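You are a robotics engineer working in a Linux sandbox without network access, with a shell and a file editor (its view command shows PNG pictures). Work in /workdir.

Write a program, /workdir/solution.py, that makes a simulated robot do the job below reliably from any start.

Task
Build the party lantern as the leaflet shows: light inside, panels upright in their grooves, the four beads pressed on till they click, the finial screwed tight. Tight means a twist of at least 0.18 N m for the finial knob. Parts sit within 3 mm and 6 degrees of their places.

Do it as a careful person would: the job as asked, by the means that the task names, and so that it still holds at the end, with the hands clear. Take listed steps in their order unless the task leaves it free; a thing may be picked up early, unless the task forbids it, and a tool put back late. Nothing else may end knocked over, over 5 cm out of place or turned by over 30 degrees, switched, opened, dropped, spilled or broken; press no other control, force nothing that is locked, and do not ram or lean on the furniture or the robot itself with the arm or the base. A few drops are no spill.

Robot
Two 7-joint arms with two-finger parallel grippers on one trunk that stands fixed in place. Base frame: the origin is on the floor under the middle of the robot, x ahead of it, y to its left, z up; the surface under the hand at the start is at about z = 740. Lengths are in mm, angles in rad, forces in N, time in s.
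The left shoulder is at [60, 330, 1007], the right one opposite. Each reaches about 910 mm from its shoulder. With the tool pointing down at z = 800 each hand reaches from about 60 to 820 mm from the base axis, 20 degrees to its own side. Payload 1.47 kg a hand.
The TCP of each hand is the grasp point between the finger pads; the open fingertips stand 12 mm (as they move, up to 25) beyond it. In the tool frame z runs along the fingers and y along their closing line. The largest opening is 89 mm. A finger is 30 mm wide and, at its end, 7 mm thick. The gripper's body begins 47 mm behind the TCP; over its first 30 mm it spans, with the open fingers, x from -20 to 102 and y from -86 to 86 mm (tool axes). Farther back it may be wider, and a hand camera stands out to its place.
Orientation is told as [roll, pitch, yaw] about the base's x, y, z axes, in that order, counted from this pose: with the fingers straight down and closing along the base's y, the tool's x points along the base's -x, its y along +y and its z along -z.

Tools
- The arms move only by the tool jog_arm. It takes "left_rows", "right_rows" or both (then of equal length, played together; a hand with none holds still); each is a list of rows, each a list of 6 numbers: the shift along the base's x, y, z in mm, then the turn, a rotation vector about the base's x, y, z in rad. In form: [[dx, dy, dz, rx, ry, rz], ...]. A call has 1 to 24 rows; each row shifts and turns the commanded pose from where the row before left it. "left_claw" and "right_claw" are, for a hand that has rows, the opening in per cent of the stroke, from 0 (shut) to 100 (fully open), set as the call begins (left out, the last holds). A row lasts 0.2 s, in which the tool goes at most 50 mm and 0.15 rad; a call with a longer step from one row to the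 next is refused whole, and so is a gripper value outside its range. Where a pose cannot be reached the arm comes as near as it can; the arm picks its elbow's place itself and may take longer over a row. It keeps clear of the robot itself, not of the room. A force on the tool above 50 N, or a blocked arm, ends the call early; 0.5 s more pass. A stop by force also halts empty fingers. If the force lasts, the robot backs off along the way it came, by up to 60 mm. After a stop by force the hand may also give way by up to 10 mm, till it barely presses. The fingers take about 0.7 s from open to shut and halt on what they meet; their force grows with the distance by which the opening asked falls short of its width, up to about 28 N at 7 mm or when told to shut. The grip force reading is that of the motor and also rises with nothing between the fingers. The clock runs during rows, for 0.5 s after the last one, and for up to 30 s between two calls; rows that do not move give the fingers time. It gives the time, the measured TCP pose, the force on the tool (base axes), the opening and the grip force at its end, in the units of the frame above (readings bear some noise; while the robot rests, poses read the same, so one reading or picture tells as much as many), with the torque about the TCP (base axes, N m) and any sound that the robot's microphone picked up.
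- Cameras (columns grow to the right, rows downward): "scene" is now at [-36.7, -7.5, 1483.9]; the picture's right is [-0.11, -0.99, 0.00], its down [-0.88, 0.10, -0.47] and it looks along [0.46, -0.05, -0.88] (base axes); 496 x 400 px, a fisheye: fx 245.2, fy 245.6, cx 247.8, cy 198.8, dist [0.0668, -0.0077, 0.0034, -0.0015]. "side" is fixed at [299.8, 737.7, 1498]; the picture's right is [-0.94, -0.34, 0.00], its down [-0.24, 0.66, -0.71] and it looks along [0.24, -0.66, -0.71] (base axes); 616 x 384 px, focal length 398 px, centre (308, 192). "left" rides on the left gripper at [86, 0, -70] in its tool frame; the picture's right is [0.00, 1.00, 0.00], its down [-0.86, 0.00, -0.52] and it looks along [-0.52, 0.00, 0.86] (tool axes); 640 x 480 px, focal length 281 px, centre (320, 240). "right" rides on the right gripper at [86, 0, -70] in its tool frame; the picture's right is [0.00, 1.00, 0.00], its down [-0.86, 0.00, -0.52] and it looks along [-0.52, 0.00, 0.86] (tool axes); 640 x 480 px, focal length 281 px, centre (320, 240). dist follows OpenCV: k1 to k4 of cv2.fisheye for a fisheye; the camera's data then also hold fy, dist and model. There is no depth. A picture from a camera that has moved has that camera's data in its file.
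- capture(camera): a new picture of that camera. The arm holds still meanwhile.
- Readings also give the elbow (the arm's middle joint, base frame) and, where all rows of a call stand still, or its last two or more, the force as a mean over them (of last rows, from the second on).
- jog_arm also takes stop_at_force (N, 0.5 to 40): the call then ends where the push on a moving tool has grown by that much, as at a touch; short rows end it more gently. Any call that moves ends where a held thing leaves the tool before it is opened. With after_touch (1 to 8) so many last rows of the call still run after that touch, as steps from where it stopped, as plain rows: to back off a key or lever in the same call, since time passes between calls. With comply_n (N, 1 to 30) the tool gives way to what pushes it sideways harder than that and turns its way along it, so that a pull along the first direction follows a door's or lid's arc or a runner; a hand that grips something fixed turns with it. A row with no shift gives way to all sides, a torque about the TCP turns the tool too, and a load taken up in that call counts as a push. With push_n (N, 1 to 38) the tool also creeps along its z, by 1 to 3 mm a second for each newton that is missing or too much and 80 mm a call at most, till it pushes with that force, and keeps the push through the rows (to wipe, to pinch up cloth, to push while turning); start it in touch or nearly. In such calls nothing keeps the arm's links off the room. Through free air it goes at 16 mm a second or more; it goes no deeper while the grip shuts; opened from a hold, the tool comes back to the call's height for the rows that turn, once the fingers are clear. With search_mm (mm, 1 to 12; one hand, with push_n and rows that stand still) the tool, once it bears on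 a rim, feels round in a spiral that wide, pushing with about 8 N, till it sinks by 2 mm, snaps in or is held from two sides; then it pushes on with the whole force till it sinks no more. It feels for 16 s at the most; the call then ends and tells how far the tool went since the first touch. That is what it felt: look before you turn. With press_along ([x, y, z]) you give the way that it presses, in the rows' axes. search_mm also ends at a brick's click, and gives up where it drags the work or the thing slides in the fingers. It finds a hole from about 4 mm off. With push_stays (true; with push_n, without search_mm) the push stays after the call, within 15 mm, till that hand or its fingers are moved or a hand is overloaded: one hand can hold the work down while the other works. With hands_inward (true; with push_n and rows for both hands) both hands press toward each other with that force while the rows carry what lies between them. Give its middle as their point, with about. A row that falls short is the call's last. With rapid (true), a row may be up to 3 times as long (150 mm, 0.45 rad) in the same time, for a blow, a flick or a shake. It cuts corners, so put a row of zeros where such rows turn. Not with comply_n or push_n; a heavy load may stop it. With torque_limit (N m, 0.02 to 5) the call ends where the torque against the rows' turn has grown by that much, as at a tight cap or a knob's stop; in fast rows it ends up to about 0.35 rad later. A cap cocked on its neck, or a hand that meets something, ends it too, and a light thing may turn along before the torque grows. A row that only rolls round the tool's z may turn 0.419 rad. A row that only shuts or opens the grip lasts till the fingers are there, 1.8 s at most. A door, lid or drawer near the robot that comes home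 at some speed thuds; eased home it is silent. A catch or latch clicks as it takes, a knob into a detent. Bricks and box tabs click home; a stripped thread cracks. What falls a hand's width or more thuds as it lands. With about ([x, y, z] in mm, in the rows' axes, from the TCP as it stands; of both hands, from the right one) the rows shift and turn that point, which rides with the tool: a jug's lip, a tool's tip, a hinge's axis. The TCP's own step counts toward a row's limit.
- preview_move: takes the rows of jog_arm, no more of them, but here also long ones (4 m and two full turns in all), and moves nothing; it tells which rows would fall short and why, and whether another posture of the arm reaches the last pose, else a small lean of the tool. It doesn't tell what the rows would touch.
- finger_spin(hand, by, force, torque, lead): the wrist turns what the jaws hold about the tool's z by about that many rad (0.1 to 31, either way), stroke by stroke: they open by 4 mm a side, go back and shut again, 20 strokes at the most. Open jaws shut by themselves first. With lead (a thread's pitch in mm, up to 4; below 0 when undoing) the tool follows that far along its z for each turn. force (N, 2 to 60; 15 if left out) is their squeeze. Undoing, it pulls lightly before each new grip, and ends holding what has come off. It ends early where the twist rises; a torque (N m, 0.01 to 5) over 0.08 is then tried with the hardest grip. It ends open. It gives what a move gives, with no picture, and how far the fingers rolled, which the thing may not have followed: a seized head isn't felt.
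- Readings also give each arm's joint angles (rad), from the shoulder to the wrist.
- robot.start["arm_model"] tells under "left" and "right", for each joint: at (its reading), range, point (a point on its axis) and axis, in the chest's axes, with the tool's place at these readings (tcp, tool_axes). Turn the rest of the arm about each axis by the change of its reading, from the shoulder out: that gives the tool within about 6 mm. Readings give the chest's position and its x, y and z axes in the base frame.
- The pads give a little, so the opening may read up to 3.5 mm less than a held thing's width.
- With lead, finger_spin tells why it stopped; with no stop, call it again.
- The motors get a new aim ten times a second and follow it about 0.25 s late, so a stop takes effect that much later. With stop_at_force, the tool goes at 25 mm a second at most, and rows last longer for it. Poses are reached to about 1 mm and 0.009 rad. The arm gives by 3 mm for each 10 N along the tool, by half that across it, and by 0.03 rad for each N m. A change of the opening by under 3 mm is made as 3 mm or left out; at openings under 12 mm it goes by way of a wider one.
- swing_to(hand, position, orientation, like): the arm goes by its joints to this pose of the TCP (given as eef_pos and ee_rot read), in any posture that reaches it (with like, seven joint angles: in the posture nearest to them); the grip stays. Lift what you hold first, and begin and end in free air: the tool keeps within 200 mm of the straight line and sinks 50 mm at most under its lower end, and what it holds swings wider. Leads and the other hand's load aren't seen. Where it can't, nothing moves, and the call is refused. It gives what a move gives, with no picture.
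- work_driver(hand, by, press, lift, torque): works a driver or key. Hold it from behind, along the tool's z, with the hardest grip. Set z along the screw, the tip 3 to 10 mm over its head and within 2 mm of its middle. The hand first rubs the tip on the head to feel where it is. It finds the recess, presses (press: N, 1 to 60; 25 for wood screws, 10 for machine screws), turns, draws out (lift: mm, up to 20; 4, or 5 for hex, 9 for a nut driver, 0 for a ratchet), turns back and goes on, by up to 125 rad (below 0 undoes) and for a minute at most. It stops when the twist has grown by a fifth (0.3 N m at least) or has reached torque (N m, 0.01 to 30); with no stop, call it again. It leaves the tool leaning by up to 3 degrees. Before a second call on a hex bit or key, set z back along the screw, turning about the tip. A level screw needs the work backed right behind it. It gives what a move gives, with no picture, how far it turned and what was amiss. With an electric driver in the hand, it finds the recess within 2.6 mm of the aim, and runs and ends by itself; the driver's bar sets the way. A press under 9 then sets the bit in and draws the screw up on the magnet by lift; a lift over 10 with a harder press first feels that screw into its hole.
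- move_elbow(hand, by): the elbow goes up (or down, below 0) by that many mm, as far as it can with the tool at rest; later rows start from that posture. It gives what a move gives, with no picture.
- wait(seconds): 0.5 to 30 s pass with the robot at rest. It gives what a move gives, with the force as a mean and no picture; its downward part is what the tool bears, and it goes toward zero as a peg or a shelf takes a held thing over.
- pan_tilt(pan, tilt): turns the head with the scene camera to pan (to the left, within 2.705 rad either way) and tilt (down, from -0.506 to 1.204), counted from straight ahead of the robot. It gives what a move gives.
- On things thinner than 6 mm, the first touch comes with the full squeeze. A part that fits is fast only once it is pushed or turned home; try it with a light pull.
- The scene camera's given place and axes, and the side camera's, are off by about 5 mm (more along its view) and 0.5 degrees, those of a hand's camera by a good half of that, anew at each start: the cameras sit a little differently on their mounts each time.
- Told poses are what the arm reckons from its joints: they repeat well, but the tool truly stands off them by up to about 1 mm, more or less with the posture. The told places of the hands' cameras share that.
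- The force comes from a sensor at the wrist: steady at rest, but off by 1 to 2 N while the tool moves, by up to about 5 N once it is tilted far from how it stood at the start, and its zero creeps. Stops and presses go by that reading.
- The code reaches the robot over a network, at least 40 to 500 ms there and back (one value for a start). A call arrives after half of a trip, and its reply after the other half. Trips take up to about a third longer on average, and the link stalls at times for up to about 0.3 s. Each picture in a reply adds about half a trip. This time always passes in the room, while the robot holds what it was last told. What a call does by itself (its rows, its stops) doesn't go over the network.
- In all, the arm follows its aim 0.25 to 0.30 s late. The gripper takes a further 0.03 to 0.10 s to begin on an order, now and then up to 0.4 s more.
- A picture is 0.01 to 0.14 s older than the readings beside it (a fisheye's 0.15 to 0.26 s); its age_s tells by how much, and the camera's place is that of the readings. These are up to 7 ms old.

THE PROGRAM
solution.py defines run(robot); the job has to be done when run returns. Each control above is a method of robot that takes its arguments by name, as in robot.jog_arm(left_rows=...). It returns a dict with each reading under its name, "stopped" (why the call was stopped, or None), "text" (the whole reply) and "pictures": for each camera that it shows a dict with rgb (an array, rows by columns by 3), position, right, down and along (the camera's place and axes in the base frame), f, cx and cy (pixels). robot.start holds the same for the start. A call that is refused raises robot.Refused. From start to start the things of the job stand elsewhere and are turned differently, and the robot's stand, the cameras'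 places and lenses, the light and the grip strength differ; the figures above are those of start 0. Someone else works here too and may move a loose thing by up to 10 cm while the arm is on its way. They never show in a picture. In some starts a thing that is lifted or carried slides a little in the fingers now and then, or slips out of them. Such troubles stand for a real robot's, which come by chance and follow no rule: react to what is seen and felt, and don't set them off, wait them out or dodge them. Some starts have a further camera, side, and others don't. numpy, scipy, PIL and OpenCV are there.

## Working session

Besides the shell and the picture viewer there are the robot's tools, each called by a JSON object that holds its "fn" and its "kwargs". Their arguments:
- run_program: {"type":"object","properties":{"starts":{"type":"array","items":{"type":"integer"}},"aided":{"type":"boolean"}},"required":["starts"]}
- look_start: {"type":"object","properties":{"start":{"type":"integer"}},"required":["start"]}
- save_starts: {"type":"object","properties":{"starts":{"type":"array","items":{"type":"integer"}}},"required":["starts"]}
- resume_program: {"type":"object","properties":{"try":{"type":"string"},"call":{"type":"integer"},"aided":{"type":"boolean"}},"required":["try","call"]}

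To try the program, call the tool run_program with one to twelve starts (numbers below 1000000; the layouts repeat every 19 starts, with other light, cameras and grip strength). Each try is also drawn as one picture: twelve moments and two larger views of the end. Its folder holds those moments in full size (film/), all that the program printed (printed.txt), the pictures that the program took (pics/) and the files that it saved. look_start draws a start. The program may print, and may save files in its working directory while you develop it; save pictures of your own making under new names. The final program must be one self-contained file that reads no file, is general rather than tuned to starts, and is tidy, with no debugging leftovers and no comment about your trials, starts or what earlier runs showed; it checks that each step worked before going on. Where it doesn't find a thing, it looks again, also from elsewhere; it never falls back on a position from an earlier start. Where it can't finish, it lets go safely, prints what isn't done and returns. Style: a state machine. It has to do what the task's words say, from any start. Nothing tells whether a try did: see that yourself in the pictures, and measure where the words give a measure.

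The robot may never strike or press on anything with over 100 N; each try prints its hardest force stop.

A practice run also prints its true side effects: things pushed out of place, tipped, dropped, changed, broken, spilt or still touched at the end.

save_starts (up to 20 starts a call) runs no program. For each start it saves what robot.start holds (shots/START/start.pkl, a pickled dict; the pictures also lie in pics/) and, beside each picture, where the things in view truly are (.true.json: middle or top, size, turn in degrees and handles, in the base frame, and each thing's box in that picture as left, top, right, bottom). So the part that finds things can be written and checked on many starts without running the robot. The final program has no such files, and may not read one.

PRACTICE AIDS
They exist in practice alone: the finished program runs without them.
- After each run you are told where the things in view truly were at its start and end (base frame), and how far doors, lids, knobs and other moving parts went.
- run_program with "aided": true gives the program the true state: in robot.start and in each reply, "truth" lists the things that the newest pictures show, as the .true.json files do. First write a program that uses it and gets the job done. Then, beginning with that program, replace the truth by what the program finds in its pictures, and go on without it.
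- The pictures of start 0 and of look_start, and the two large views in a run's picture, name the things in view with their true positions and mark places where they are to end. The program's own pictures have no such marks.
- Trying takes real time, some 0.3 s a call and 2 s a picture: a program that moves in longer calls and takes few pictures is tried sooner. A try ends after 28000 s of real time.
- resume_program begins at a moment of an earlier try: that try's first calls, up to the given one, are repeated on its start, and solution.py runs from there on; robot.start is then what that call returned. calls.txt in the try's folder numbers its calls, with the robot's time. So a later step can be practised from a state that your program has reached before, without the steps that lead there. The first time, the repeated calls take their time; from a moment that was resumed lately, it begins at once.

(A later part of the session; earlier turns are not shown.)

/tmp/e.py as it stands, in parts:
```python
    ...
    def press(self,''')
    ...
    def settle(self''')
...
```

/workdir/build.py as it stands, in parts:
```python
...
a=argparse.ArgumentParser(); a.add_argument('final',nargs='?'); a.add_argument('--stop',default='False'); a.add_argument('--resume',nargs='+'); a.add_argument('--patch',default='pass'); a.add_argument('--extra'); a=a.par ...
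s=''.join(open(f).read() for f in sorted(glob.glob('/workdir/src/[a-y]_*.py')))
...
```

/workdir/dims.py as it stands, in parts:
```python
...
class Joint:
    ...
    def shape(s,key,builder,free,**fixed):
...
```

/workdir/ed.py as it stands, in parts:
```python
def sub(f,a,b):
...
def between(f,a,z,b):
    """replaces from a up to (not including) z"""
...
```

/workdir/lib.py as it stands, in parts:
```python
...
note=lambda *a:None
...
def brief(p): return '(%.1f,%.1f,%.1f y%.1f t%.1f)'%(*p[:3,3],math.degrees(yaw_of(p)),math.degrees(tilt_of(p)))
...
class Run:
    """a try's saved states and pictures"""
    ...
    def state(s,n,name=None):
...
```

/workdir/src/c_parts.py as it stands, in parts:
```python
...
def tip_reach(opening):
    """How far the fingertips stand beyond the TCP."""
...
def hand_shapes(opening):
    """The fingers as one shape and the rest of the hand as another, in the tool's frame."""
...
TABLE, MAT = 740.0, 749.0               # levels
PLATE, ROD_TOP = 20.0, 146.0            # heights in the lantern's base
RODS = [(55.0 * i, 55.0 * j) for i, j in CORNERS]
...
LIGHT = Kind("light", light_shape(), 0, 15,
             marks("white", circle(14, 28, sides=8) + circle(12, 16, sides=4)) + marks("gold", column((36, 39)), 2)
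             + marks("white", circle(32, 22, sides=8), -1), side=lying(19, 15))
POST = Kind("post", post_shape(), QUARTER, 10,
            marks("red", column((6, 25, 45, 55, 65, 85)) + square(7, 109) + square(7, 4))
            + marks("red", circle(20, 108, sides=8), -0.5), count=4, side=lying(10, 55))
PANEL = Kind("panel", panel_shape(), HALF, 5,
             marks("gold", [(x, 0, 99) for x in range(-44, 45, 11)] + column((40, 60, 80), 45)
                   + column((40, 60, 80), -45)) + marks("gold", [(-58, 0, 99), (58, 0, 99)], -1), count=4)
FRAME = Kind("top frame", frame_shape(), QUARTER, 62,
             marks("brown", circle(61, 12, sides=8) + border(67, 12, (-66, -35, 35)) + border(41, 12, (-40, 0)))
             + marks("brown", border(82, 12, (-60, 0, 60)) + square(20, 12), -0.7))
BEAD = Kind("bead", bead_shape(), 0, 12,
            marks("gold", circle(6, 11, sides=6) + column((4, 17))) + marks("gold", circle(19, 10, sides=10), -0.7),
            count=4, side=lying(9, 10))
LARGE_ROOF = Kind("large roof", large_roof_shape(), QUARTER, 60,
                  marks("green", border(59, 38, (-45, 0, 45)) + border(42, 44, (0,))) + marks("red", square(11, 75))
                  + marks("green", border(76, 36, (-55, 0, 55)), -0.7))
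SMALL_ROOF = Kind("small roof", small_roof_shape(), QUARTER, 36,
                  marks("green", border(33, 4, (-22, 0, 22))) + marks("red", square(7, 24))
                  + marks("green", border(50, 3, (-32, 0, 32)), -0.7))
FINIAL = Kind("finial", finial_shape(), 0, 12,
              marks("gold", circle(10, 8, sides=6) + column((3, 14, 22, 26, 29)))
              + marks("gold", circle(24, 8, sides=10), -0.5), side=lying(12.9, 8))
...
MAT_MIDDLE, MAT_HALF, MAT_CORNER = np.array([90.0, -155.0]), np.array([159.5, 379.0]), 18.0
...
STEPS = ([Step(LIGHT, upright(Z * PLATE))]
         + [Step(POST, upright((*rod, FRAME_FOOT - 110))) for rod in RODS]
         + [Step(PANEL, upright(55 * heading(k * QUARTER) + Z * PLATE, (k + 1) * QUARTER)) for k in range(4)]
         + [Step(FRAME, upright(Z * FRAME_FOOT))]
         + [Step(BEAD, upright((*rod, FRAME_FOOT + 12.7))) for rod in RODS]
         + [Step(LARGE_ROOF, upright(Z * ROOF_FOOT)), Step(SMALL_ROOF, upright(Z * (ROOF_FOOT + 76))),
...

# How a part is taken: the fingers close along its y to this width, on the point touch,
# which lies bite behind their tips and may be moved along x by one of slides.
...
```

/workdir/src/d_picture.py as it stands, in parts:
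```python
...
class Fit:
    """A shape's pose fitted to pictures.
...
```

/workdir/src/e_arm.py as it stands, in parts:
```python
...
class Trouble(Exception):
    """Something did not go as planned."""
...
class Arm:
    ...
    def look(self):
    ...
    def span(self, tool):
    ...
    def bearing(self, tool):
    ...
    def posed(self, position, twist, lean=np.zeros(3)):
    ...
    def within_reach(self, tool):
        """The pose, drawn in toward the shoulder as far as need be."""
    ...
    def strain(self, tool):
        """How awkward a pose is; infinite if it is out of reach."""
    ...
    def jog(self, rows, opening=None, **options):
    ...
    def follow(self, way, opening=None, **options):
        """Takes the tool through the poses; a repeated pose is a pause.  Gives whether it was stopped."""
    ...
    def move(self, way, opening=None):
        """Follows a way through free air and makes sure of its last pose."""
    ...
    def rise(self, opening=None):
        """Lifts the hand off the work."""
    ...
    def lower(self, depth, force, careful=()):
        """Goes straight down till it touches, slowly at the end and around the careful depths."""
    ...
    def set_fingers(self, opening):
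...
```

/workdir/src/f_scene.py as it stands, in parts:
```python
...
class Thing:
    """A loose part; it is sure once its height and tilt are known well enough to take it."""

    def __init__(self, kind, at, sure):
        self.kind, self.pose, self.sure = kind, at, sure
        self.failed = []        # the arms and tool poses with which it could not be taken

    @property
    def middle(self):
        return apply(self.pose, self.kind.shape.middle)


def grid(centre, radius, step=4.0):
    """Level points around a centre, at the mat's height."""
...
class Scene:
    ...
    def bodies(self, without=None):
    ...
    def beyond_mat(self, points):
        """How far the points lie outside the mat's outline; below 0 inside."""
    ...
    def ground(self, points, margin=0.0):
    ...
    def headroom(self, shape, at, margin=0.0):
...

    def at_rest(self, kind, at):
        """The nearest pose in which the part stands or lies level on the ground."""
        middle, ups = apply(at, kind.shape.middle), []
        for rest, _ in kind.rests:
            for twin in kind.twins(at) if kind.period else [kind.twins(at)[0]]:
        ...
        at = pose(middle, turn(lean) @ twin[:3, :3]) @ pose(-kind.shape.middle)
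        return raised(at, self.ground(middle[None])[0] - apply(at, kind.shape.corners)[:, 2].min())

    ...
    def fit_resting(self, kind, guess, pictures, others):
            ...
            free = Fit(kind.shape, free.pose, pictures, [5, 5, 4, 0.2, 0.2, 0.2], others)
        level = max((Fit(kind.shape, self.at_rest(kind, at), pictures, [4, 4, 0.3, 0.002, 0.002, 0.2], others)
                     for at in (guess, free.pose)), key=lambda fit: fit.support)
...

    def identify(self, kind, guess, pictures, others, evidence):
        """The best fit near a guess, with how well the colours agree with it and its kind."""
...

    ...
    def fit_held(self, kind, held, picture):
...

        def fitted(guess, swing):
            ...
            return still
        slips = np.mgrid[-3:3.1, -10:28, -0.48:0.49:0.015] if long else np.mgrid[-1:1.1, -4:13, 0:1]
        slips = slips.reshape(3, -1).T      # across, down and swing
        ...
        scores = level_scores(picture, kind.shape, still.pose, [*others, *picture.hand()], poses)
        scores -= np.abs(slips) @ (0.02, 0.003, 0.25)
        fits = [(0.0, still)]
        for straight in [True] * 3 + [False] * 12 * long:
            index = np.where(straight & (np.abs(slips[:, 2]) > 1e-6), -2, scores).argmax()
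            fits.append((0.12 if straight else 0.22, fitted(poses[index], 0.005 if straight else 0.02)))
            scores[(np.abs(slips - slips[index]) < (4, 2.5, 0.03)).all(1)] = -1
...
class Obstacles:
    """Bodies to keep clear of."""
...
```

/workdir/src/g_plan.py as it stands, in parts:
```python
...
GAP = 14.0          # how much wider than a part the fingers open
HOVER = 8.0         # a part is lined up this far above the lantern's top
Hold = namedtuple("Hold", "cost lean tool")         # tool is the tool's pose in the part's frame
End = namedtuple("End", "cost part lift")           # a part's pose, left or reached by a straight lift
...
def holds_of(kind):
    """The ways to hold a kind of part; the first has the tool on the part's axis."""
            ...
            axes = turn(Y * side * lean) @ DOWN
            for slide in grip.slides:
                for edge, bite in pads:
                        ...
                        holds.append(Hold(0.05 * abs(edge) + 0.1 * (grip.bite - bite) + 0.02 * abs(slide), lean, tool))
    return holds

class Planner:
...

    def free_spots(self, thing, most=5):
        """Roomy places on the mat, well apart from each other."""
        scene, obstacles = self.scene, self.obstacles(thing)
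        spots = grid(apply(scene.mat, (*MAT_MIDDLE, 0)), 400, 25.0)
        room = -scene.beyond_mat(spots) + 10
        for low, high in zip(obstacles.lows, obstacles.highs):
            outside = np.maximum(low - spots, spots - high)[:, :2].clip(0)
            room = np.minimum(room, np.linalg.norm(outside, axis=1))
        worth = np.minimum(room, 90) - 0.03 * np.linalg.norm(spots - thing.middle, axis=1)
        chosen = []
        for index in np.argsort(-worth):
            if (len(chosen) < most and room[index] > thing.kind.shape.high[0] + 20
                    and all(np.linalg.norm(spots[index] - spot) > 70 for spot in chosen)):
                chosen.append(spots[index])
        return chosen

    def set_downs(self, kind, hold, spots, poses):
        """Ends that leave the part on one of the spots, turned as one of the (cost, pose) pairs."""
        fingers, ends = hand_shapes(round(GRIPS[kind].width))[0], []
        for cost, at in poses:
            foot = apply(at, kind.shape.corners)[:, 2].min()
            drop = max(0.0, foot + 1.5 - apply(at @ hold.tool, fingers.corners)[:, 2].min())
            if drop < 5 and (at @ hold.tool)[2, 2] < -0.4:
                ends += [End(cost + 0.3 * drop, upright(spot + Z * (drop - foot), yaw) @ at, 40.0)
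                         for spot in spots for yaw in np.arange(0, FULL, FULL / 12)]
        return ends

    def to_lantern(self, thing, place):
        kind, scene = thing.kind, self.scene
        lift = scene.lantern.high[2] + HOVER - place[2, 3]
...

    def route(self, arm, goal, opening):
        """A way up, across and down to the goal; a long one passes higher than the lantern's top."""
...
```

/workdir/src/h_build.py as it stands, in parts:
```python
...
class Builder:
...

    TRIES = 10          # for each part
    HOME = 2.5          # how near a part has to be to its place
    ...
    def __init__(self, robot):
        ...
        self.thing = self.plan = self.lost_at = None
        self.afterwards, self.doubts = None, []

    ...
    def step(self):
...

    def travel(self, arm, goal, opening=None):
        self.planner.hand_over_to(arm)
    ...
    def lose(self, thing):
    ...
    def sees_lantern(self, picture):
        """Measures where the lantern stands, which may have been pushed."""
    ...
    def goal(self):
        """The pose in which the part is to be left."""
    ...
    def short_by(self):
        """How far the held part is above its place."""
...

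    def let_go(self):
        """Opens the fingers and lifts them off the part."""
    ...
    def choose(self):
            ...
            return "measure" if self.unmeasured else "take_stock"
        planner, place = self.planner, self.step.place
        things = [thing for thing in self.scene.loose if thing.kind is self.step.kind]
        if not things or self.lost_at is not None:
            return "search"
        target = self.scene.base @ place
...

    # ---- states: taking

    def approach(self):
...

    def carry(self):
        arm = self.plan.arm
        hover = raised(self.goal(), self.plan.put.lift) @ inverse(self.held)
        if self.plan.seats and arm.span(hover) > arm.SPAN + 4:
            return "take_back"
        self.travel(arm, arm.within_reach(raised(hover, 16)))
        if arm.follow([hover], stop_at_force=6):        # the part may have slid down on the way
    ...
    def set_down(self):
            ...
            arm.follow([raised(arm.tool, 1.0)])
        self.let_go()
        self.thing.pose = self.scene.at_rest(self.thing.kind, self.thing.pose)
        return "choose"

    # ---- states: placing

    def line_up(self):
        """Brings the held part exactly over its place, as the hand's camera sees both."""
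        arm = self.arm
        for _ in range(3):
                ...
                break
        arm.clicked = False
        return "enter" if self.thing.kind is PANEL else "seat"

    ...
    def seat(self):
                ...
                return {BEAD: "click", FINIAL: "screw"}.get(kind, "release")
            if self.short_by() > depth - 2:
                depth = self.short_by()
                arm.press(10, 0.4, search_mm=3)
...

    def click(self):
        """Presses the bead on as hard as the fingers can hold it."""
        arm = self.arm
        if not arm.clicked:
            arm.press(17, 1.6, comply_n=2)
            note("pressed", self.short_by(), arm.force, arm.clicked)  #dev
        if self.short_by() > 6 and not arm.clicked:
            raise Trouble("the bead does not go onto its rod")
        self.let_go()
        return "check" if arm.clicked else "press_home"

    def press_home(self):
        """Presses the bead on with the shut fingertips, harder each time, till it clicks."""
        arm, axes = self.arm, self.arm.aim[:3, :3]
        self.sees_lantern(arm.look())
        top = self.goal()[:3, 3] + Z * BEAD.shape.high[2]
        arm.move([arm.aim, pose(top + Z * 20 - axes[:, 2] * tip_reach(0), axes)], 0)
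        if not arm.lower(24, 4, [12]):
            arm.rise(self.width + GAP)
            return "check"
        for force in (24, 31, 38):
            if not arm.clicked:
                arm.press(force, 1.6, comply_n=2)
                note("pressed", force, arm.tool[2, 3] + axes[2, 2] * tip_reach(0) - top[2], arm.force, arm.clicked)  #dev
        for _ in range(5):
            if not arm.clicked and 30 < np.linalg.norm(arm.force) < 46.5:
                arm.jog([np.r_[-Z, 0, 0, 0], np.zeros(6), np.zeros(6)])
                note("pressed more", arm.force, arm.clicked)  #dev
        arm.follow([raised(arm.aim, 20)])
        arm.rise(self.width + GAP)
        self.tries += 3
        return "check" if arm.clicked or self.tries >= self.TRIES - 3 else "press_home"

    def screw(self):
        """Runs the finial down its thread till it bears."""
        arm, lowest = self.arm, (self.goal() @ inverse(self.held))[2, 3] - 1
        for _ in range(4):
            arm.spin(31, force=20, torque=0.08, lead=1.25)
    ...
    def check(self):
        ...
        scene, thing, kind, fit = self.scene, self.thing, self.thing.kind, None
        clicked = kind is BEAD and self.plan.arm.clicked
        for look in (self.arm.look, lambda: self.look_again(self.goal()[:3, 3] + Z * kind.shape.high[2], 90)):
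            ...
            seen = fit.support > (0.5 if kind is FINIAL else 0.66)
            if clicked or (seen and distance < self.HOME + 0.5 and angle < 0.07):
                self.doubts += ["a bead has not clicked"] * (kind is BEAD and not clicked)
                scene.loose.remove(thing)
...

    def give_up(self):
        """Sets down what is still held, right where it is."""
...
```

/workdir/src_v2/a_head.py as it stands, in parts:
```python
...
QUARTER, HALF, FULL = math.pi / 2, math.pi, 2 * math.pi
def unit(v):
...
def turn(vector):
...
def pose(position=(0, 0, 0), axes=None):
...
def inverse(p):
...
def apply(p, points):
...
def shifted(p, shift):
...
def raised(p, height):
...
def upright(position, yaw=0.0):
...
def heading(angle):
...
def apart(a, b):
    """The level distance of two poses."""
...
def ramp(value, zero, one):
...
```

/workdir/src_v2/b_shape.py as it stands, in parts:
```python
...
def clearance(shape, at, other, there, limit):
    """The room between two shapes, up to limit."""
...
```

```bash
cd /workdir; rm -rf src_v3; cp -r src src_v3; cat > e1.py <<'EOF'
from ed import *
# ---- grips
between('c_parts.py','# How a part is taken:',None,'''# How a part is taken: the fingers close along its y to this width, on one of the points
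# touches (the best first), which lies bite behind their tips.
Grip = namedtuple("Grip", "width bite touches")
GRIPS = {LIGHT: Grip(38, 11, [(0, 0, 20)]),
         POST: Grip(20, 16, [(0, 0, 94)]),
         PANEL: Grip(4, 18, [(x, 0, z) for z in (70, 86) for x in (0, -20, 20)]),
         FRAME: Grip(36.7, 6, [(0, -53.65, 7)]),
         BEAD: Grip(18, 7, [(0, 0, 9.5)]),
         LARGE_ROOF: Grip(36, 9, [(0, 0, 68)]),
         SMALL_ROOF: Grip(22, 6.5, [(0, 0, 21)]),
         FINIAL: Grip(25.8, 7.5, [(0, 0, 10)])}
''')
between('g_plan.py','            for slide in grip.slides:','    return holds','''            for touch in np.array(grip.touches, float):
                for edge, bite in pads:
                    tool = pose(touch + axes @ (side * edge, 0, bite - tip_reach(grip.width)), axes)
                    cost = 0.05 * abs(edge) + 0.1 * (grip.bite - bite) + np.abs(touch - grip.touches[0]) @ (0.02, 0, 0.07)
                    if (clearance(fingers, tool, kind.shape, np.eye(4), 2) > 0.7
                            and clearance(rest, tool, kind.shape, np.eye(4), 5) > 3):
                        holds.append(Hold(cost, lean, tool))
''')
# ---- free spots
between('g_plan.py','    def free_spots(','    def to_lantern(','''    def free_spots(self, thing, most=5):
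        """Roomy places on the mat, well apart from each other, each with a cost for being near the table's edge."""
        scene, obstacles = self.scene, self.obstacles(thing)
        spots = grid(apply(scene.mat, (*MAT_MIDDLE, 0)), 400, 25.0)
        room = -scene.beyond_mat(spots) + 10
        for low, high in zip(obstacles.lows, obstacles.highs):
            outside = np.maximum(low - spots, spots - high)[:, :2].clip(0)
            room = np.minimum(room, np.linalg.norm(outside, axis=1))
        costs = 2 * ramp(apply(inverse(scene.mat), spots)[:, 0], MAT_MIDDLE[0], MAT_MIDDLE[0] - MAT_HALF[0])
        worth = np.minimum(room, 90) - 0.03 * np.linalg.norm(spots - thing.middle, axis=1) - 15 * costs
        chosen = []
        for index in np.argsort(-worth):
            if (len(chosen) < most and room[index] > thing.kind.shape.high[0] + 20
                    and all(np.linalg.norm(spots[index] - spot) > 70 for _, spot in chosen)):
                chosen.append((costs[index], spots[index]))
        return chosen

    def set_downs(self, kind, hold, spots, poses):
        """Ends that leave the part on one of the spots, turned as one of the poses; both come with costs."""
        fingers, ends = hand_shapes(round(GRIPS[kind].width))[0], []
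        for cost, at in poses:
            foot = apply(at, kind.shape.corners)[:, 2].min()
            drop = max(0.0, foot + 1.5 - apply(at @ hold.tool, fingers.corners)[:, 2].min())
            if drop < 5 and (at @ hold.tool)[2, 2] < -0.4:
                ends += [End(cost + risk + 0.3 * drop, upright(spot + Z * (drop - foot), yaw) @ at, 40.0)
                         for risk, spot in spots for yaw in np.arange(0, FULL, FULL / 12)]
        return ends

''')
sub('g_plan.py','    def route(self, arm, goal, opening):','''    def pull(self):
        """An arm and a shift of the lantern that bring its top well into reach, or None if there is no need."""
        scene, others = self.scene, Obstacles(self.scene.bodies()[1:])
        top = raised(scene.base @ STEPS[-1].place, 2 * HOVER) @ holds_of(FINIAL)[0].tool
        arm = min(self.arms, key=lambda arm: arm.span(top))
        if arm.span(top) < arm.SPAN - 10:
            return None
        ways = [-heading(arm.bearing(top) + skew) for skew in (0, 0.4, -0.4, 0.8, -0.8)]
        shifts = [way * next((d for d in range(10, 150, 5) if arm.span(shifted(top, way * d)) < arm.SPAN - 24), 150)
                  for way in ways]
        return arm, min(shifts, key=lambda shift: np.linalg.norm(shift)
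                        - 4 * others.room([(scene.lantern, shifted(scene.base, shift))], 10))

    def tips_at(self, point):
        """An arm and a pose with its shut fingertips at the point, as upright as the reach allows."""
        options = []
        for arm in self.arms:
            outward = unit((point - arm.shoulder) * (1, 1, 0))
            for lean in (np.cross(outward, Z) * angle for angle in np.radians([0, 5, 10, 15, 20, 30])):
                tool = arm.posed(point + turn(lean) @ Z * tip_reach(0), np.clip(arm.twist, -2, 2), lean)
                options.append((arm.strain(tool) + 25 * np.linalg.norm(lean) + (arm is not self.working), arm, tool))
        return min(options, key=lambda option: option[0])[1:]

    def route(self, arm, goal, opening):''')
# ---- ground levels
between('f_scene.py','    def at_rest(','        middle, ups','''    def levels(self, point):
        """The heights that the ground may have under a point; near the mat's edge there are two."""
        return {float(self.ground(point[None], margin)[0]) for margin in (-12, 12)}

    @staticmethod
    def at_rest(kind, at, level):
        """The nearest pose in which the part stands or lies on level ground."""
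''')
sub('f_scene.py','self.ground(middle[None])[0] - apply','level - apply')
between('f_scene.py','        level = max((Fit(','    def identify','''        rests = [(Fit(kind.shape, self.at_rest(kind, at, level), pictures, [4, 4, 0.3, 0.002, 0.002, 0.2], others), level)
                 for at in (guess, free.pose) for level in self.levels(apply(at, kind.shape.middle))]
        flat, level = max(rests, key=lambda item: item[0].support)
        free.support -= 0.06 + 0.1 * max(0.0, -0.7 - self.headroom(kind.shape, free.pose, -6))
        if flat.support < free.support:
            return free
        flat.pose = self.at_rest(kind, flat.pose, level)
        return flat

''')
sub('h_build.py','self.scene.at_rest(self.thing.kind, self.thing.pose)','self.scene.at_rest(self.thing.kind, self.thing.pose, MAT)')
# ---- held fit
sub('f_scene.py','np.mgrid[-3:3.1, -10:28, -0.48:0.49:0.015]','np.mgrid[-3:3.1, -10:40, -0.48:0.49:0.015]')
sub('f_scene.py','''        scores -= np.abs(slips) @ (0.02, 0.003, 0.25)
''','''        upward = 0.04 * np.maximum(-slips[:, 1], 0)
        scores -= np.abs(slips) @ (0.02, 0.003, 0.25) + upward
''')
sub('f_scene.py','fits.append((0.12 if straight else 0.22, fitted(poses[index], 0.005 if straight else 0.02)))',
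 'doubt = upward[index] + (0.12 if straight else 0.22)\n            fits.append((doubt, fitted(poses[index], 0.005 if straight else 0.02)))')
# ---- builder
sub('h_build.py','TRIES = 10 ','TRIES = 14 ')
sub('h_build.py','self.afterwards, self.doubts = None, []','self.afterwards, self.doubts, self.pulls = None, [], 0')
sub('h_build.py','''    def travel(self, arm, goal''','''    @property
    def clicked(self):
        return any(arm.clicked for arm in self.arms)

    def travel(self, arm, goal''')
sub('h_build.py','''        planner, place = self.planner, self.step.place
''','''        planner, place = self.planner, self.step.place
        if self.pulls < 3 and any(step.kind is FRAME for step in self.todo) and planner.pull():
            return "draw_near"
''')
sub('h_build.py','''    # ---- states: taking
''','''    def draw_near(self):
        """Draws a base that stands too far away toward the robot, by the top of its nearest rod."""
        scene, self.pulls = self.scene, self.pulls + 1
        arm, shift = self.planner.pull()
        rod = max(((*rod, ROD_TOP - 19 + tip_reach(5)) for rod in RODS), key=lambda p: apply(scene.base, p) @ shift)
        hover = arm.posed(apply(scene.base, rod) + Z * 45, math.copysign(QUARTER, arm.twist))
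        self.travel(arm, hover, 24)
        if not self.sees_lantern(arm.look()) or apart(hover, pose(apply(scene.base, rod))) > 10:
            self.afterwards = "choose"
            return "relocate"
        arm.move([pose(apply(scene.base, rod) + Z * 45, hover[:3, :3])])
        if arm.lower(45, 6):
            raise Trouble("the fingers met something beside the rod")
        arm.set_fingers(0)
        start = arm.tool
        if arm.opening > 1.5:
            arm.follow([shifted(arm.aim, shift * share) for share in np.linspace(0.1, 1, 10)], stop_at_force=15)
        scene.base = shifted(scene.base, (arm.tool - start)[:3, 3] * (1, 1, 0))
        arm.set_fingers(24)
        arm.rise()
        self.afterwards = "choose"
        return "choose" if self.sees_lantern(arm.look()) else "relocate"

    # ---- states: taking
''')
sub('h_build.py','''    def carry(self):
        arm = self.plan.arm
''','''    def carry(self):
        """Takes the part to just above where it is to go."""
        for arm in self.arms:
            arm.clicked = False
        arm = self.plan.arm
''')
sub('h_build.py','''        arm.clicked = False
        return "enter"''','''        return "enter"''')
sub('h_build.py','''            if self.short_by() > depth - 2:
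                depth''','''            if kind is PANEL and self.short_by() < 8:
                return "release"    # nothing in the grooves stops it there, so it has slid in the fingers
            if self.short_by() > depth - 2:
                depth''')
between('h_build.py','    def click(self):','    def screw(self):','''    def click(self):
        """Presses the bead on as hard as the fingers can hold it."""
        arm = self.arm
        if not self.clicked:
            arm.press(17, 1.6, comply_n=2)
            note("pressed", self.short_by(), arm.force, arm.clicked)  #dev
        if self.short_by() > 6 and not self.clicked:
            raise Trouble("the bead does not go onto its rod")
        self.let_go()
        return "check" if self.clicked else "press_home"

    def press_home(self):
        """Presses the bead on with the shut fingertips, harder each time, till it clicks."""
        def above():
            return self.goal()[:3, 3] + Z * (BEAD.shape.high[2] + 20)

        self.tries += 2
        point = above()
        arm, hover = self.planner.tips_at(point)
        self.travel(arm, hover, 0)
        if not self.sees_lantern(arm.look()) or np.linalg.norm(above() - point) > 8:
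            return "check"
        arm.settle(np.eye(4), shifted(hover, above() - point), 1.0)
        if arm.lower(24, 4, [12]):
            for force in (24, 31, 38):
                if not self.clicked:
                    arm.press(force, 1.6, comply_n=2)
                    note("pressed", force, arm.tool[2, 3] - hover[2, 3] + 20, arm.force, arm.clicked)  #dev
            for _ in range(5):
                if not self.clicked and 30 < np.linalg.norm(arm.force) < 46.5:
                    arm.jog([np.r_[-Z, 0, 0, 0], np.zeros(6), np.zeros(6)])
                    note("pressed more", arm.force, arm.clicked)  #dev
            arm.follow([raised(arm.aim, 20)])
        arm.rise(self.width + GAP)
        return "check"

''')
sub('h_build.py','clicked = kind is BEAD and self.plan.arm.clicked','clicked, slack = kind is BEAD and self.clicked, 5.0 if kind is FINIAL else self.HOME + 0.5')
sub('h_build.py','''            if clicked or (seen and distance < self.HOME + 0.5 and angle < 0.07):
''','''            if clicked or (seen and distance < slack and angle < 0.07):
                if kind is BEAD and not clicked and self.tries < self.TRIES - 4:
                    return "press_home"
''')
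between('h_build.py','''            self.let_go()
            if self.plan.seats and apart''','    def give_up','''            self.let_go()
            return "check" if self.left_at_place() else self.lose(self.thing)
        if self.thing in self.scene.loose and apart(self.thing.pose, self.scene.base) > 90:
            self.thing.sure = False
            arm.set_fingers(max(arm.opening, self.width + GAP))
        arm.move([arm.within_reach(raised(arm.aim, np.clip(1000 - arm.aim[2, 3], 5, 70)))])
        return "check" if self.left_at_place() else "choose"

''')
sub('h_build.py','''    def let_go(self):''','''    def left_at_place(self):
        """Whether the part has been let go at its place."""
        return (self.thing in self.scene.loose and self.plan is not None and self.plan.seats
                and apart(self.thing.pose, self.goal()) < 20)

    def let_go(self):''')
EOF
python3 e1.py && python3 build.py && python3 t_run.py | tail -5; cat > tt.py <<'EOF'
from lib import *
print([(round(h.cost,2),round(math.degrees(h.lean)),brief(h.tool)) for h in holds_of(PANEL)])
r=Run('014_start29'); b=r.state(40,'choose'); b.pulls=0
print(brief(b.scene.base)); p=b.planner.pull(); print(p[0].side,p[1])
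for k in range(4):
    top=apply(b.scene.base,(*RODS[k],175.5)); a,t=b.planner.tips_at(top); print(top,a.side,brief(t),a.span(t), apply(t,Z*tip_reach(0)))
for t in b.scene.loose: 
    if t.kind is BEAD: print(brief(t.pose),[(round(c,1),s[:2].round()) for c,s in b.planner.free_spots(t)])
EOF
python3 tt.py
```

```text
2175 lines
stopped for development
== begin call 0 clock 0 real 0 cpu 1 light 17 tries 0
     find lantern (487.8,3.2,747.9 y28.0 t0.3) 0.90 (487.8,3.3,747.9 y28.0 t0.3) 0.89 (487.8,3.3,747.9 y28.0 t0.3) 0.90 (487.8,3.2,747.9 y28.0 t0.3) 0.90
== measure call 0 clock 0 real 1 cpu 2 light 17 tries 0

[(np.float64(0.0), 0, '(0.0,0.0,76.5 y0.0 t180.0)'), (np.float64(0.4), 0, '(-20.0,0.0,76.5 y0.0 t180.0)'), (np.float64(0.4), 0, '(20.0,0.0,76.5 y0.0 t180.0)'), (np.float64(1.12), 0, '(0.0,0.0,92.5 y0.0 t180.0)'), (np.float64(1.52), 0, '(-20.0,0.0,92.5 y0.0 t180.0)'), (np.float64(1.52), 0, '(20.0,0.0,92.5 y0.0 t180.0)'), (np.float64(0.0), 10, '(1.1,0.0,76.4 y0.0 t170.0)'), (np.float64(1.3), 10, '(3.4,0.0,89.2 y0.0 t170.0)'), (np.float64(0.2), 10, '(-2.8,0.0,77.1 y0.0 t170.0)'), (np.float64(1.5), 10, '(-0.6,0.0,89.9 y0.0 t170.0)'), (np.float64(0.4), 10, '(-6.7,0.0,77.8 y0.0 t170.0)'), (np.float64(1.7), 10, '(-4.5,0.0,90.6 y0.0 t170.0)'), (np.float64(0.4), 10, '(-18.9,0.0,76.4 y0.0 t170.0)'), (np.float64(1.7), 10, '(-16.6,0.0,89.2 y0.0 t170.0)'), (np.float64(0.6), 10, '(-22.8,0.0,77.1 y0.0 t170.0)'), (np.float64(1.9), 10, '(-20.6,0.0,89.9 y0.0 t170.0)'), (np.float64(0.8), 10, '(-26.7,0.0,77.8 y0.0 t170.0)'), (np.float64(2.1), 10, '(-24.5,0.0,90.6 y0.0 t170.0)'), (np.float64(0.4), 10, '(21.1,0.0,76.4 y0.0 t170.0)'), (np.float64(1.7), 10, '(23.4,0.0,89.2 y0.0 t170.0)'), (np.float64(0.6), 10, '(17.2,0.0,77.1 y0.0 t170.0)'), (np.float64(1.9), 10, '(19.4,0.0,89.9 y0.0 t170.0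)'), (np.float64(0.8), 10, '(13.3,0.0,77.8 y0.0 t170.0)'), (np.float64(2.1), 10, '(15.5,0.0,90.6 y0.0 t170.0)'), (np.float64(1.12), 10, '(1.1,0.0,92.4 y0.0 t170.0)'), (np.float64(2.42), 10, '(3.4,0.0,105.2 y0.0 t170.0)'), (np.float64(1.32), 10, '(-2.8,0.0,93.1 y0.0 t170.0)'), (np.float64(2.62), 10, '(-0.6,0.0,105.9 y0.0 t170.0)'), (np.float64(1.52), 10, '(-6.7,0.0,93.8 y0.0 t170.0)'), (np.float64(2.82), 10, '(-4.5,0.0,106.6 y0.0 t170.0)'), (np.float64(1.52), 10, '(-18.9,0.0,92.4 y0.0 t170.0)'), (np.float64(2.82), 10, '(-16.6,0.0,105.2 y0.0 t170.0)'), (np.float64(1.72), 10, '(-22.8,0.0,93.1 y0.0 t170.0)'), (np.float64(3.02), 10, '(-20.6,0.0,105.9 y0.0 t170.0)'), (np.float64(1.92), 10, '(-26.7,0.0,93.8 y0.0 t170.0)'), (np.float64(3.22), 10, '(-24.5,0.0,106.6 y0.0 t170.0)'), (np.float64(1.52), 10, '(21.1,0.0,92.4 y0.0 t170.0)'), (np.float64(2.82), 10, '(23.4,0.0,105.2 y0.0 t170.0)'), (np.float64(1.72), 10, '(17.2,0.0,93.1 y0.0 t170.0)'), (np.float64(3.02), 10, '(19.4,0.0,105.9 y0.0 t170.0)'), (np.float64(1.92), 10, '(13.3,0.0,93.8 y0.0 t170.0)'), (np.float64(3.22), 10, '(15.5,0.0,106.6 y0.0 t170.0)'), (np.float64(0.0), 10, '(-1.1,0.0,76.4 y0.0 t170.0)'), (np.float64(1.3), 10, '(-3.4,0.0,89.2 y0.0 t170.0)'), (np.float64(0.2), 10, '(2.8,0.0,77.1 y0.0 t170.0)'), (np.float64(1.5), 10, '(0.6,0.0,89.9 y0.0 t170.0)'), (np.float64(0.4), 10, '(6.7,0.0,77.8 y0.0 t170.0)'), (np.float64(1.7), 10, '(4.5,0.0,90.6 y0.0 t170.0)'), (np.float64(0.4), 10, '(-21.1,0.0,76.4 y0.0 t170.0)'), (np.float64(1.7), 10, '(-23.4,0.0,89.2 y0.0 t170.0)'), (np.float64(0.6), 10, '(-17.2,0.0,77.1 y0.0 t170.0)'), (np.float64(1.9), 10, '(-19.4,0.0,89.9 y0.0 t170.0)'), (np.float64(0.8), 10, '(-13.3,0.0,77.8 y0.0 t170.0)'), (np.float64(2.1), 10, '(-15.5,0.0,90.6 y0.0 t170.0)'), (np.float64(0.4), 10, '(18.9,0.0,76.4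 y0.0 t170.0)'), (np.float64(1.7), 10, '(16.6,0.0,89.2 y0.0 t170.0)'), (np.float64(0.6), 10, '(22.8,0.0,77.1 y0.0 t170.0)'), (np.float64(1.9), 10, '(20.6,0.0,89.9 y0.0 t170.0)'), (np.float64(0.8), 10, '(26.7,0.0,77.8 y0.0 t170.0)'), (np.float64(2.1), 10, '(24.5,0.0,90.6 y0.0 t170.0)'), (np.float64(1.12), 10, '(-1.1,0.0,92.4 y0.0 t170.0)'), (np.float64(2.42), 10, '(-3.4,0.0,105.2 y0.0 t170.0)'), (np.float64(1.32), 10, '(2.8,0.0,93.1 y0.0 t170.0)'), (np.float64(2.62), 10, '(0.6,0.0,105.9 y0.0 t170.0)'), (np.float64(1.52), 10, '(6.7,0.0,93.8 y0.0 t170.0)'), (np.float64(2.82), 10, '(4.5,0.0,106.6 y0.0 t170.0)'), (np.float64(1.52), 10, '(-21.1,0.0,92.4 y0.0 t170.0)'), (np.float64(2.82), 10, '(-23.4,0.0,105.2 y0.0 t170.0)'), (np.float64(1.72), 10, '(-17.2,0.0,93.1 y0.0 t170.0)'), (np.float64(3.02), 10, '(-19.4,0.0,105.9 y0.0 t170.0)'), (np.float64(1.92), 10, '(-13.3,0.0,93.8 y0.0 t170.0)'), (np.float64(3.22), 10, '(-15.5,0.0,106.6 y0.0 t170.0)'), (np.float64(1.52), 10, '(18.9,0.0,92.4 y0.0 t170.0)'), (np.float64(2.82), 10, '(16.6,0.0,105.2 y0.0 t170.0)'), (np.float64(1.72), 10, '(22.8,0.0,93.1 y0.0 t170.0)'), (np.float64(3.02), 10, '(20.6,0.0,105.9 y0.0 t170.0)'), (np.float64(1.92), 10, '(26.7,0.0,93.8 y0.0 t170.0)'), (np.float64(3.22), 10, '(24.5,0.0,106.6 y0.0 t170.0)'), (np.float64(0.0), 20, '(2.2,0.0,76.1 y0.0 t160.0)'), (np.float64(1.3), 20, '(6.7,0.0,88.3 y0.0 t160.0)'), (np.float64(0.2), 20, '(-1.5,0.0,77.5 y0.0 t160.0)'), (np.float64(1.5), 20, '(2.9,0.0,89.7 y0.0 t160.0)'), (np.float64(0.4), 20, '(-5.3,0.0,78.9 y0.0 t160.0)'), (np.float64(1.7), 20, '(-0.8,0.0,91.1 y0.0 t160.0)'), (np.float64(0.4), 20, '(-17.8,0.0,76.1 y0.0 t160.0)'), (np.float64(1.7), 20, '(-13.3,0.0,88.3 y0.0 t160.0)'), (np.float64(0.6), 20, '(-21.5,0.0,77.5 y0.0 t160.0)'), (np.float64(1.9), 20, '(-17.1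,0.0,89.7 y0.0 t160.0)'), (np.float64(0.8), 20, '(-25.3,0.0,78.9 y0.0 t160.0)'), (np.float64(2.1), 20, '(-20.8,0.0,91.1 y0.0 t160.0)'), (np.float64(0.4), 20, '(22.2,0.0,76.1 y0.0 t160.0)'), (np.float64(1.7), 20, '(26.7,0.0,88.3 y0.0 t160.0)'), (np.float64(0.6), 20, '(18.5,0.0,77.5 y0.0 t160.0)'), (np.float64(1.9), 20, '(22.9,0.0,89.7 y0.0 t160.0)'), (np.float64(0.8), 20, '(14.7,0.0,78.9 y0.0 t160.0)'), (np.float64(2.1), 20, '(19.2,0.0,91.1 y0.0 t160.0)'), (np.float64(1.12), 20, '(2.2,0.0,92.1 y0.0 t160.0)'), (np.float64(2.42), 20, '(6.7,0.0,104.3 y0.0 t160.0)'), (np.float64(1.32), 20, '(-1.5,0.0,93.5 y0.0 t160.0)'), (np.float64(2.62), 20, '(2.9,0.0,105.7 y0.0 t160.0)'), (np.float64(1.52), 20, '(-5.3,0.0,94.9 y0.0 t160.0)'), (np.float64(2.82), 20, '(-0.8,0.0,107.1 y0.0 t160.0)'), (np.float64(1.52), 20, '(-17.8,0.0,92.1 y0.0 t160.0)'), (np.float64(2.82), 20, '(-13.3,0.0,104.3 y0.0 t160.0)'), (np.float64(1.72), 20, '(-21.5,0.0,93.5 y0.0 t160.0)'), (np.float64(3.02), 20, '(-17.1,0.0,105.7 y0.0 t160.0)'), (np.float64(1.92), 20, '(-25.3,0.0,94.9 y0.0 t160.0)'), (np.float64(3.22), 20, '(-20.8,0.0,107.1 y0.0 t160.0)'), (np.float64(1.52), 20, '(22.2,0.0,92.1 y0.0 t160.0)'), (np.float64(2.82), 20, '(26.7,0.0,104.3 y0.0 t160.0)'), (np.float64(1.72), 20, '(18.5,0.0,93.5 y0.0 t160.0)'), (np.float64(3.02), 20, '(22.9,0.0,105.7 y0.0 t160.0)'), (np.float64(1.92), 20, '(14.7,0.0,94.9 y0.0 t160.0)'), (np.float64(3.22), 20, '(19.2,0.0,107.1 y0.0 t160.0)'), (np.float64(0.0), 20, '(-2.2,0.0,76.1 y0.0 t160.0)'), (np.float64(1.3), 20, '(-6.7,0.0,88.3 y0.0 t160.0)'), (np.float64(0.2), 20, '(1.5,0.0,77.5 y0.0 t160.0)'), (np.float64(1.5), 20, '(-2.9,0.0,89.7 y0.0 t160.0)'), (np.float64(0.4), 20, '(5.3,0.0,78.9 y0.0 t160.0)'), (np.float64(1.7), 20, '(0.8,0.0,91.1 y0.0 t160.0)'), (np.float64(0.4),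 20, '(-22.2,0.0,76.1 y0.0 t160.0)'), (np.float64(1.7), 20, '(-26.7,0.0,88.3 y0.0 t160.0)'), (np.float64(0.6), 20, '(-18.5,0.0,77.5 y0.0 t160.0)'), (np.float64(1.9), 20, '(-22.9,0.0,89.7 y0.0 t160.0)'), (np.float64(0.8), 20, '(-14.7,0.0,78.9 y0.0 t160.0)'), (np.float64(2.1), 20, '(-19.2,0.0,91.1 y0.0 t160.0)'), (np.float64(0.4), 20, '(17.8,0.0,76.1 y0.0 t160.0)'), (np.float64(1.7), 20, '(13.3,0.0,88.3 y0.0 t160.0)'), (np.float64(0.6), 20, '(21.5,0.0,77.5 y0.0 t160.0)'), (np.float64(1.9), 20, '(17.1,0.0,89.7 y0.0 t160.0)'), (np.float64(0.8), 20, '(25.3,0.0,78.9 y0.0 t160.0)'), (np.float64(2.1), 20, '(20.8,0.0,91.1 y0.0 t160.0)'), (np.float64(1.12), 20, '(-2.2,0.0,92.1 y0.0 t160.0)'), (np.float64(2.42), 20, '(-6.7,0.0,104.3 y0.0 t160.0)'), (np.float64(1.32), 20, '(1.5,0.0,93.5 y0.0 t160.0)'), (np.float64(2.62), 20, '(-2.9,0.0,105.7 y0.0 t160.0)'), (np.float64(1.52), 20, '(5.3,0.0,94.9 y0.0 t160.0)'), (np.float64(2.82), 20, '(0.8,0.0,107.1 y0.0 t160.0)'), (np.float64(1.52), 20, '(-22.2,0.0,92.1 y0.0 t160.0)'), (np.float64(2.82), 20, '(-26.7,0.0,104.3 y0.0 t160.0)'), (np.float64(1.72), 20, '(-18.5,0.0,93.5 y0.0 t160.0)'), (np.float64(3.02), 20, '(-22.9,0.0,105.7 y0.0 t160.0)'), (np.float64(1.92), 20, '(-14.7,0.0,94.9 y0.0 t160.0)'), (np.float64(3.22), 20, '(-19.2,0.0,107.1 y0.0 t160.0)'), (np.float64(1.52), 20, '(17.8,0.0,92.1 y0.0 t160.0)'), (np.float64(2.82), 20, '(13.3,0.0,104.3 y0.0 t160.0)'), (np.float64(1.72), 20, '(21.5,0.0,93.5 y0.0 t160.0)'), (np.float64(3.02), 20, '(17.1,0.0,105.7 y0.0 t160.0)'), (np.float64(1.92), 20, '(25.3,0.0,94.9 y0.0 t160.0)'), (np.float64(3.22), 20, '(20.8,0.0,107.1 y0.0 t160.0)'), (np.float64(0.0), 30, '(3.3,0.0,75.6 y0.0 t150.0)'), (np.float64(1.3), 30, '(9.8,0.0,86.9 y0.0 t150.0)'), (np.float64(0.2), 30, '(-0.2,0.0,77.6 y0.0 t150.0)'), (np.float64(1.5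), 30, '(6.3,0.0,88.9 y0.0 t150.0)'), (np.float64(0.4), 30, '(-3.7,0.0,79.6 y0.0 t150.0)'), (np.float64(1.7), 30, '(2.8,0.0,90.9 y0.0 t150.0)'), (np.float64(0.4), 30, '(-16.7,0.0,75.6 y0.0 t150.0)'), (np.float64(1.7), 30, '(-10.2,0.0,86.9 y0.0 t150.0)'), (np.float64(0.6), 30, '(-20.2,0.0,77.6 y0.0 t150.0)'), (np.float64(1.9), 30, '(-13.7,0.0,88.9 y0.0 t150.0)'), (np.float64(0.8), 30, '(-23.7,0.0,79.6 y0.0 t150.0)'), (np.float64(2.1), 30, '(-17.2,0.0,90.9 y0.0 t150.0)'), (np.float64(0.4), 30, '(23.3,0.0,75.6 y0.0 t150.0)'), (np.float64(1.7), 30, '(29.8,0.0,86.9 y0.0 t150.0)'), (np.float64(0.6), 30, '(19.8,0.0,77.6 y0.0 t150.0)'), (np.float64(1.9), 30, '(26.3,0.0,88.9 y0.0 t150.0)'), (np.float64(0.8), 30, '(16.3,0.0,79.6 y0.0 t150.0)'), (np.float64(2.1), 30, '(22.8,0.0,90.9 y0.0 t150.0)'), (np.float64(1.12), 30, '(3.3,0.0,91.6 y0.0 t150.0)'), (np.float64(2.42), 30, '(9.8,0.0,102.9 y0.0 t150.0)'), (np.float64(1.32), 30, '(-0.2,0.0,93.6 y0.0 t150.0)'), (np.float64(2.62), 30, '(6.3,0.0,104.9 y0.0 t150.0)'), (np.float64(1.52), 30, '(-3.7,0.0,95.6 y0.0 t150.0)'), (np.float64(2.82), 30, '(2.8,0.0,106.9 y0.0 t150.0)'), (np.float64(1.52), 30, '(-16.7,0.0,91.6 y0.0 t150.0)'), (np.float64(2.82), 30, '(-10.2,0.0,102.9 y0.0 t150.0)'), (np.float64(1.72), 30, '(-20.2,0.0,93.6 y0.0 t150.0)'), (np.float64(3.02), 30, '(-13.7,0.0,104.9 y0.0 t150.0)'), (np.float64(1.92), 30, '(-23.7,0.0,95.6 y0.0 t150.0)'), (np.float64(3.22), 30, '(-17.2,0.0,106.9 y0.0 t150.0)'), (np.float64(1.52), 30, '(23.3,0.0,91.6 y0.0 t150.0)'), (np.float64(2.82), 30, '(29.8,0.0,102.9 y0.0 t150.0)'), (np.float64(1.72), 30, '(19.8,0.0,93.6 y0.0 t150.0)'), (np.float64(3.02), 30, '(26.3,0.0,104.9 y0.0 t150.0)'), (np.float64(1.92), 30, '(16.3,0.0,95.6 y0.0 t150.0)'), (np.float64(3.22), 30, '(22.8,0.0,106.9 y0.0 t150.0)'), (np.float64(0.0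), 30, '(-3.3,0.0,75.6 y0.0 t150.0)'), (np.float64(1.3), 30, '(-9.8,0.0,86.9 y0.0 t150.0)'), (np.float64(0.2), 30, '(0.2,0.0,77.6 y0.0 t150.0)'), (np.float64(1.5), 30, '(-6.3,0.0,88.9 y0.0 t150.0)'), (np.float64(0.4), 30, '(3.7,0.0,79.6 y0.0 t150.0)'), (np.float64(1.7), 30, '(-2.8,0.0,90.9 y0.0 t150.0)'), (np.float64(0.4), 30, '(-23.3,0.0,75.6 y0.0 t150.0)'), (np.float64(1.7), 30, '(-29.8,0.0,86.9 y0.0 t150.0)'), (np.float64(0.6), 30, '(-19.8,0.0,77.6 y0.0 t150.0)'), (np.float64(1.9), 30, '(-26.3,0.0,88.9 y0.0 t150.0)'), (np.float64(0.8), 30, '(-16.3,0.0,79.6 y0.0 t150.0)'), (np.float64(2.1), 30, '(-22.8,0.0,90.9 y0.0 t150.0)'), (np.float64(0.4), 30, '(16.7,0.0,75.6 y0.0 t150.0)'), (np.float64(1.7), 30, '(10.2,0.0,86.9 y0.0 t150.0)'), (np.float64(0.6), 30, '(20.2,0.0,77.6 y0.0 t150.0)'), (np.float64(1.9), 30, '(13.7,0.0,88.9 y0.0 t150.0)'), (np.float64(0.8), 30, '(23.7,0.0,79.6 y0.0 t150.0)'), (np.float64(2.1), 30, '(17.2,0.0,90.9 y0.0 t150.0)'), (np.float64(1.12), 30, '(-3.3,0.0,91.6 y0.0 t150.0)'), (np.float64(2.42), 30, '(-9.8,0.0,102.9 y0.0 t150.0)'), (np.float64(1.32), 30, '(0.2,0.0,93.6 y0.0 t150.0)'), (np.float64(2.62), 30, '(-6.3,0.0,104.9 y0.0 t150.0)'), (np.float64(1.52), 30, '(3.7,0.0,95.6 y0.0 t150.0)'), (np.float64(2.82), 30, '(-2.8,0.0,106.9 y0.0 t150.0)'), (np.float64(1.52), 30, '(-23.3,0.0,91.6 y0.0 t150.0)'), (np.float64(2.82), 30, '(-29.8,0.0,102.9 y0.0 t150.0)'), (np.float64(1.72), 30, '(-19.8,0.0,93.6 y0.0 t150.0)'), (np.float64(3.02), 30, '(-26.3,0.0,104.9 y0.0 t150.0)'), (np.float64(1.92), 30, '(-16.3,0.0,95.6 y0.0 t150.0)'), (np.float64(3.22), 30, '(-22.8,0.0,106.9 y0.0 t150.0)'), (np.float64(1.52), 30, '(16.7,0.0,91.6 y0.0 t150.0)'), (np.float64(2.82), 30, '(10.2,0.0,102.9 y0.0 t150.0)'), (np.float64(1.72), 30, '(20.2,0.0,93.6 y0.0 t150.0)'), (np.float64(3.02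), 30, '(13.7,0.0,104.9 y0.0 t150.0)'), (np.float64(1.92), 30, '(23.7,0.0,95.6 y0.0 t150.0)'), (np.float64(3.22), 30, '(17.2,0.0,106.9 y0.0 t150.0)')]
(640.5,0.5,748.5 y-0.1 t0.1)
left [-26.09  14.81  -0.  ]
[695.39  55.54 924.  ] left (693.5,56.4,948.1 y-133.9 t175.0) 619.6776890807735 [695.39  55.54 924.  ]
[585.39  55.67 923.88] right (585.4,55.7,948.1 y0.0 t180.0) 605.6989556447833 [585.39  55.67 923.88]
[585.27 -54.33 923.93] right (585.3,-54.3,948.1 y0.0 t180.0) 550.3698237145969 [585.27 -54.33 923.93]
[695.27 -54.46 924.05] right (693.3,-55.3,948.2 y-177.1 t175.0) 619.992529580857 [695.27 -54.46 924.05]
(460.1,133.6,749.0 y1.8 t0.0) [(np.float64(1.2), array([501.,  77.])), (np.float64(1.3), array([501.,   2.])), (np.float64(0.0), array([601., 202.])), (np.float64(0.0), array([726., 202.])), (np.float64(0.0), array([726., 127.]))]
(427.2,73.7,740.0 y-9.5 t0.0) [(np.float64(1.2), array([501.,  52.])), (np.float64(1.3), array([501., -23.])), (np.float64(0.0), array([726., 202.])), (np.float64(0.0), array([601., 202.])), (np.float64(0.0), array([ 601., -123.]))]
(439.3,-42.4,749.0 y175.6 t90.0) [(np.float64(1.3), array([501., -48.])), (np.float64(1.3), array([501.,  27.])), (np.float64(0.0), array([726., 202.])), (np.float64(0.0), array([601., 202.])), (np.float64(0.0), array([ 601., -123.]))]
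(466.5,326.7,758.0 y116.4 t90.0) [(np.float64(1.2), array([501.,  52.])), (np.float64(0.0), array([726., 202.])), (np.float64(0.0), array([601., 202.])), (np.float64(1.3), array([501., -23.])), (np.float64(0.0), array([726., 127.]))]
```

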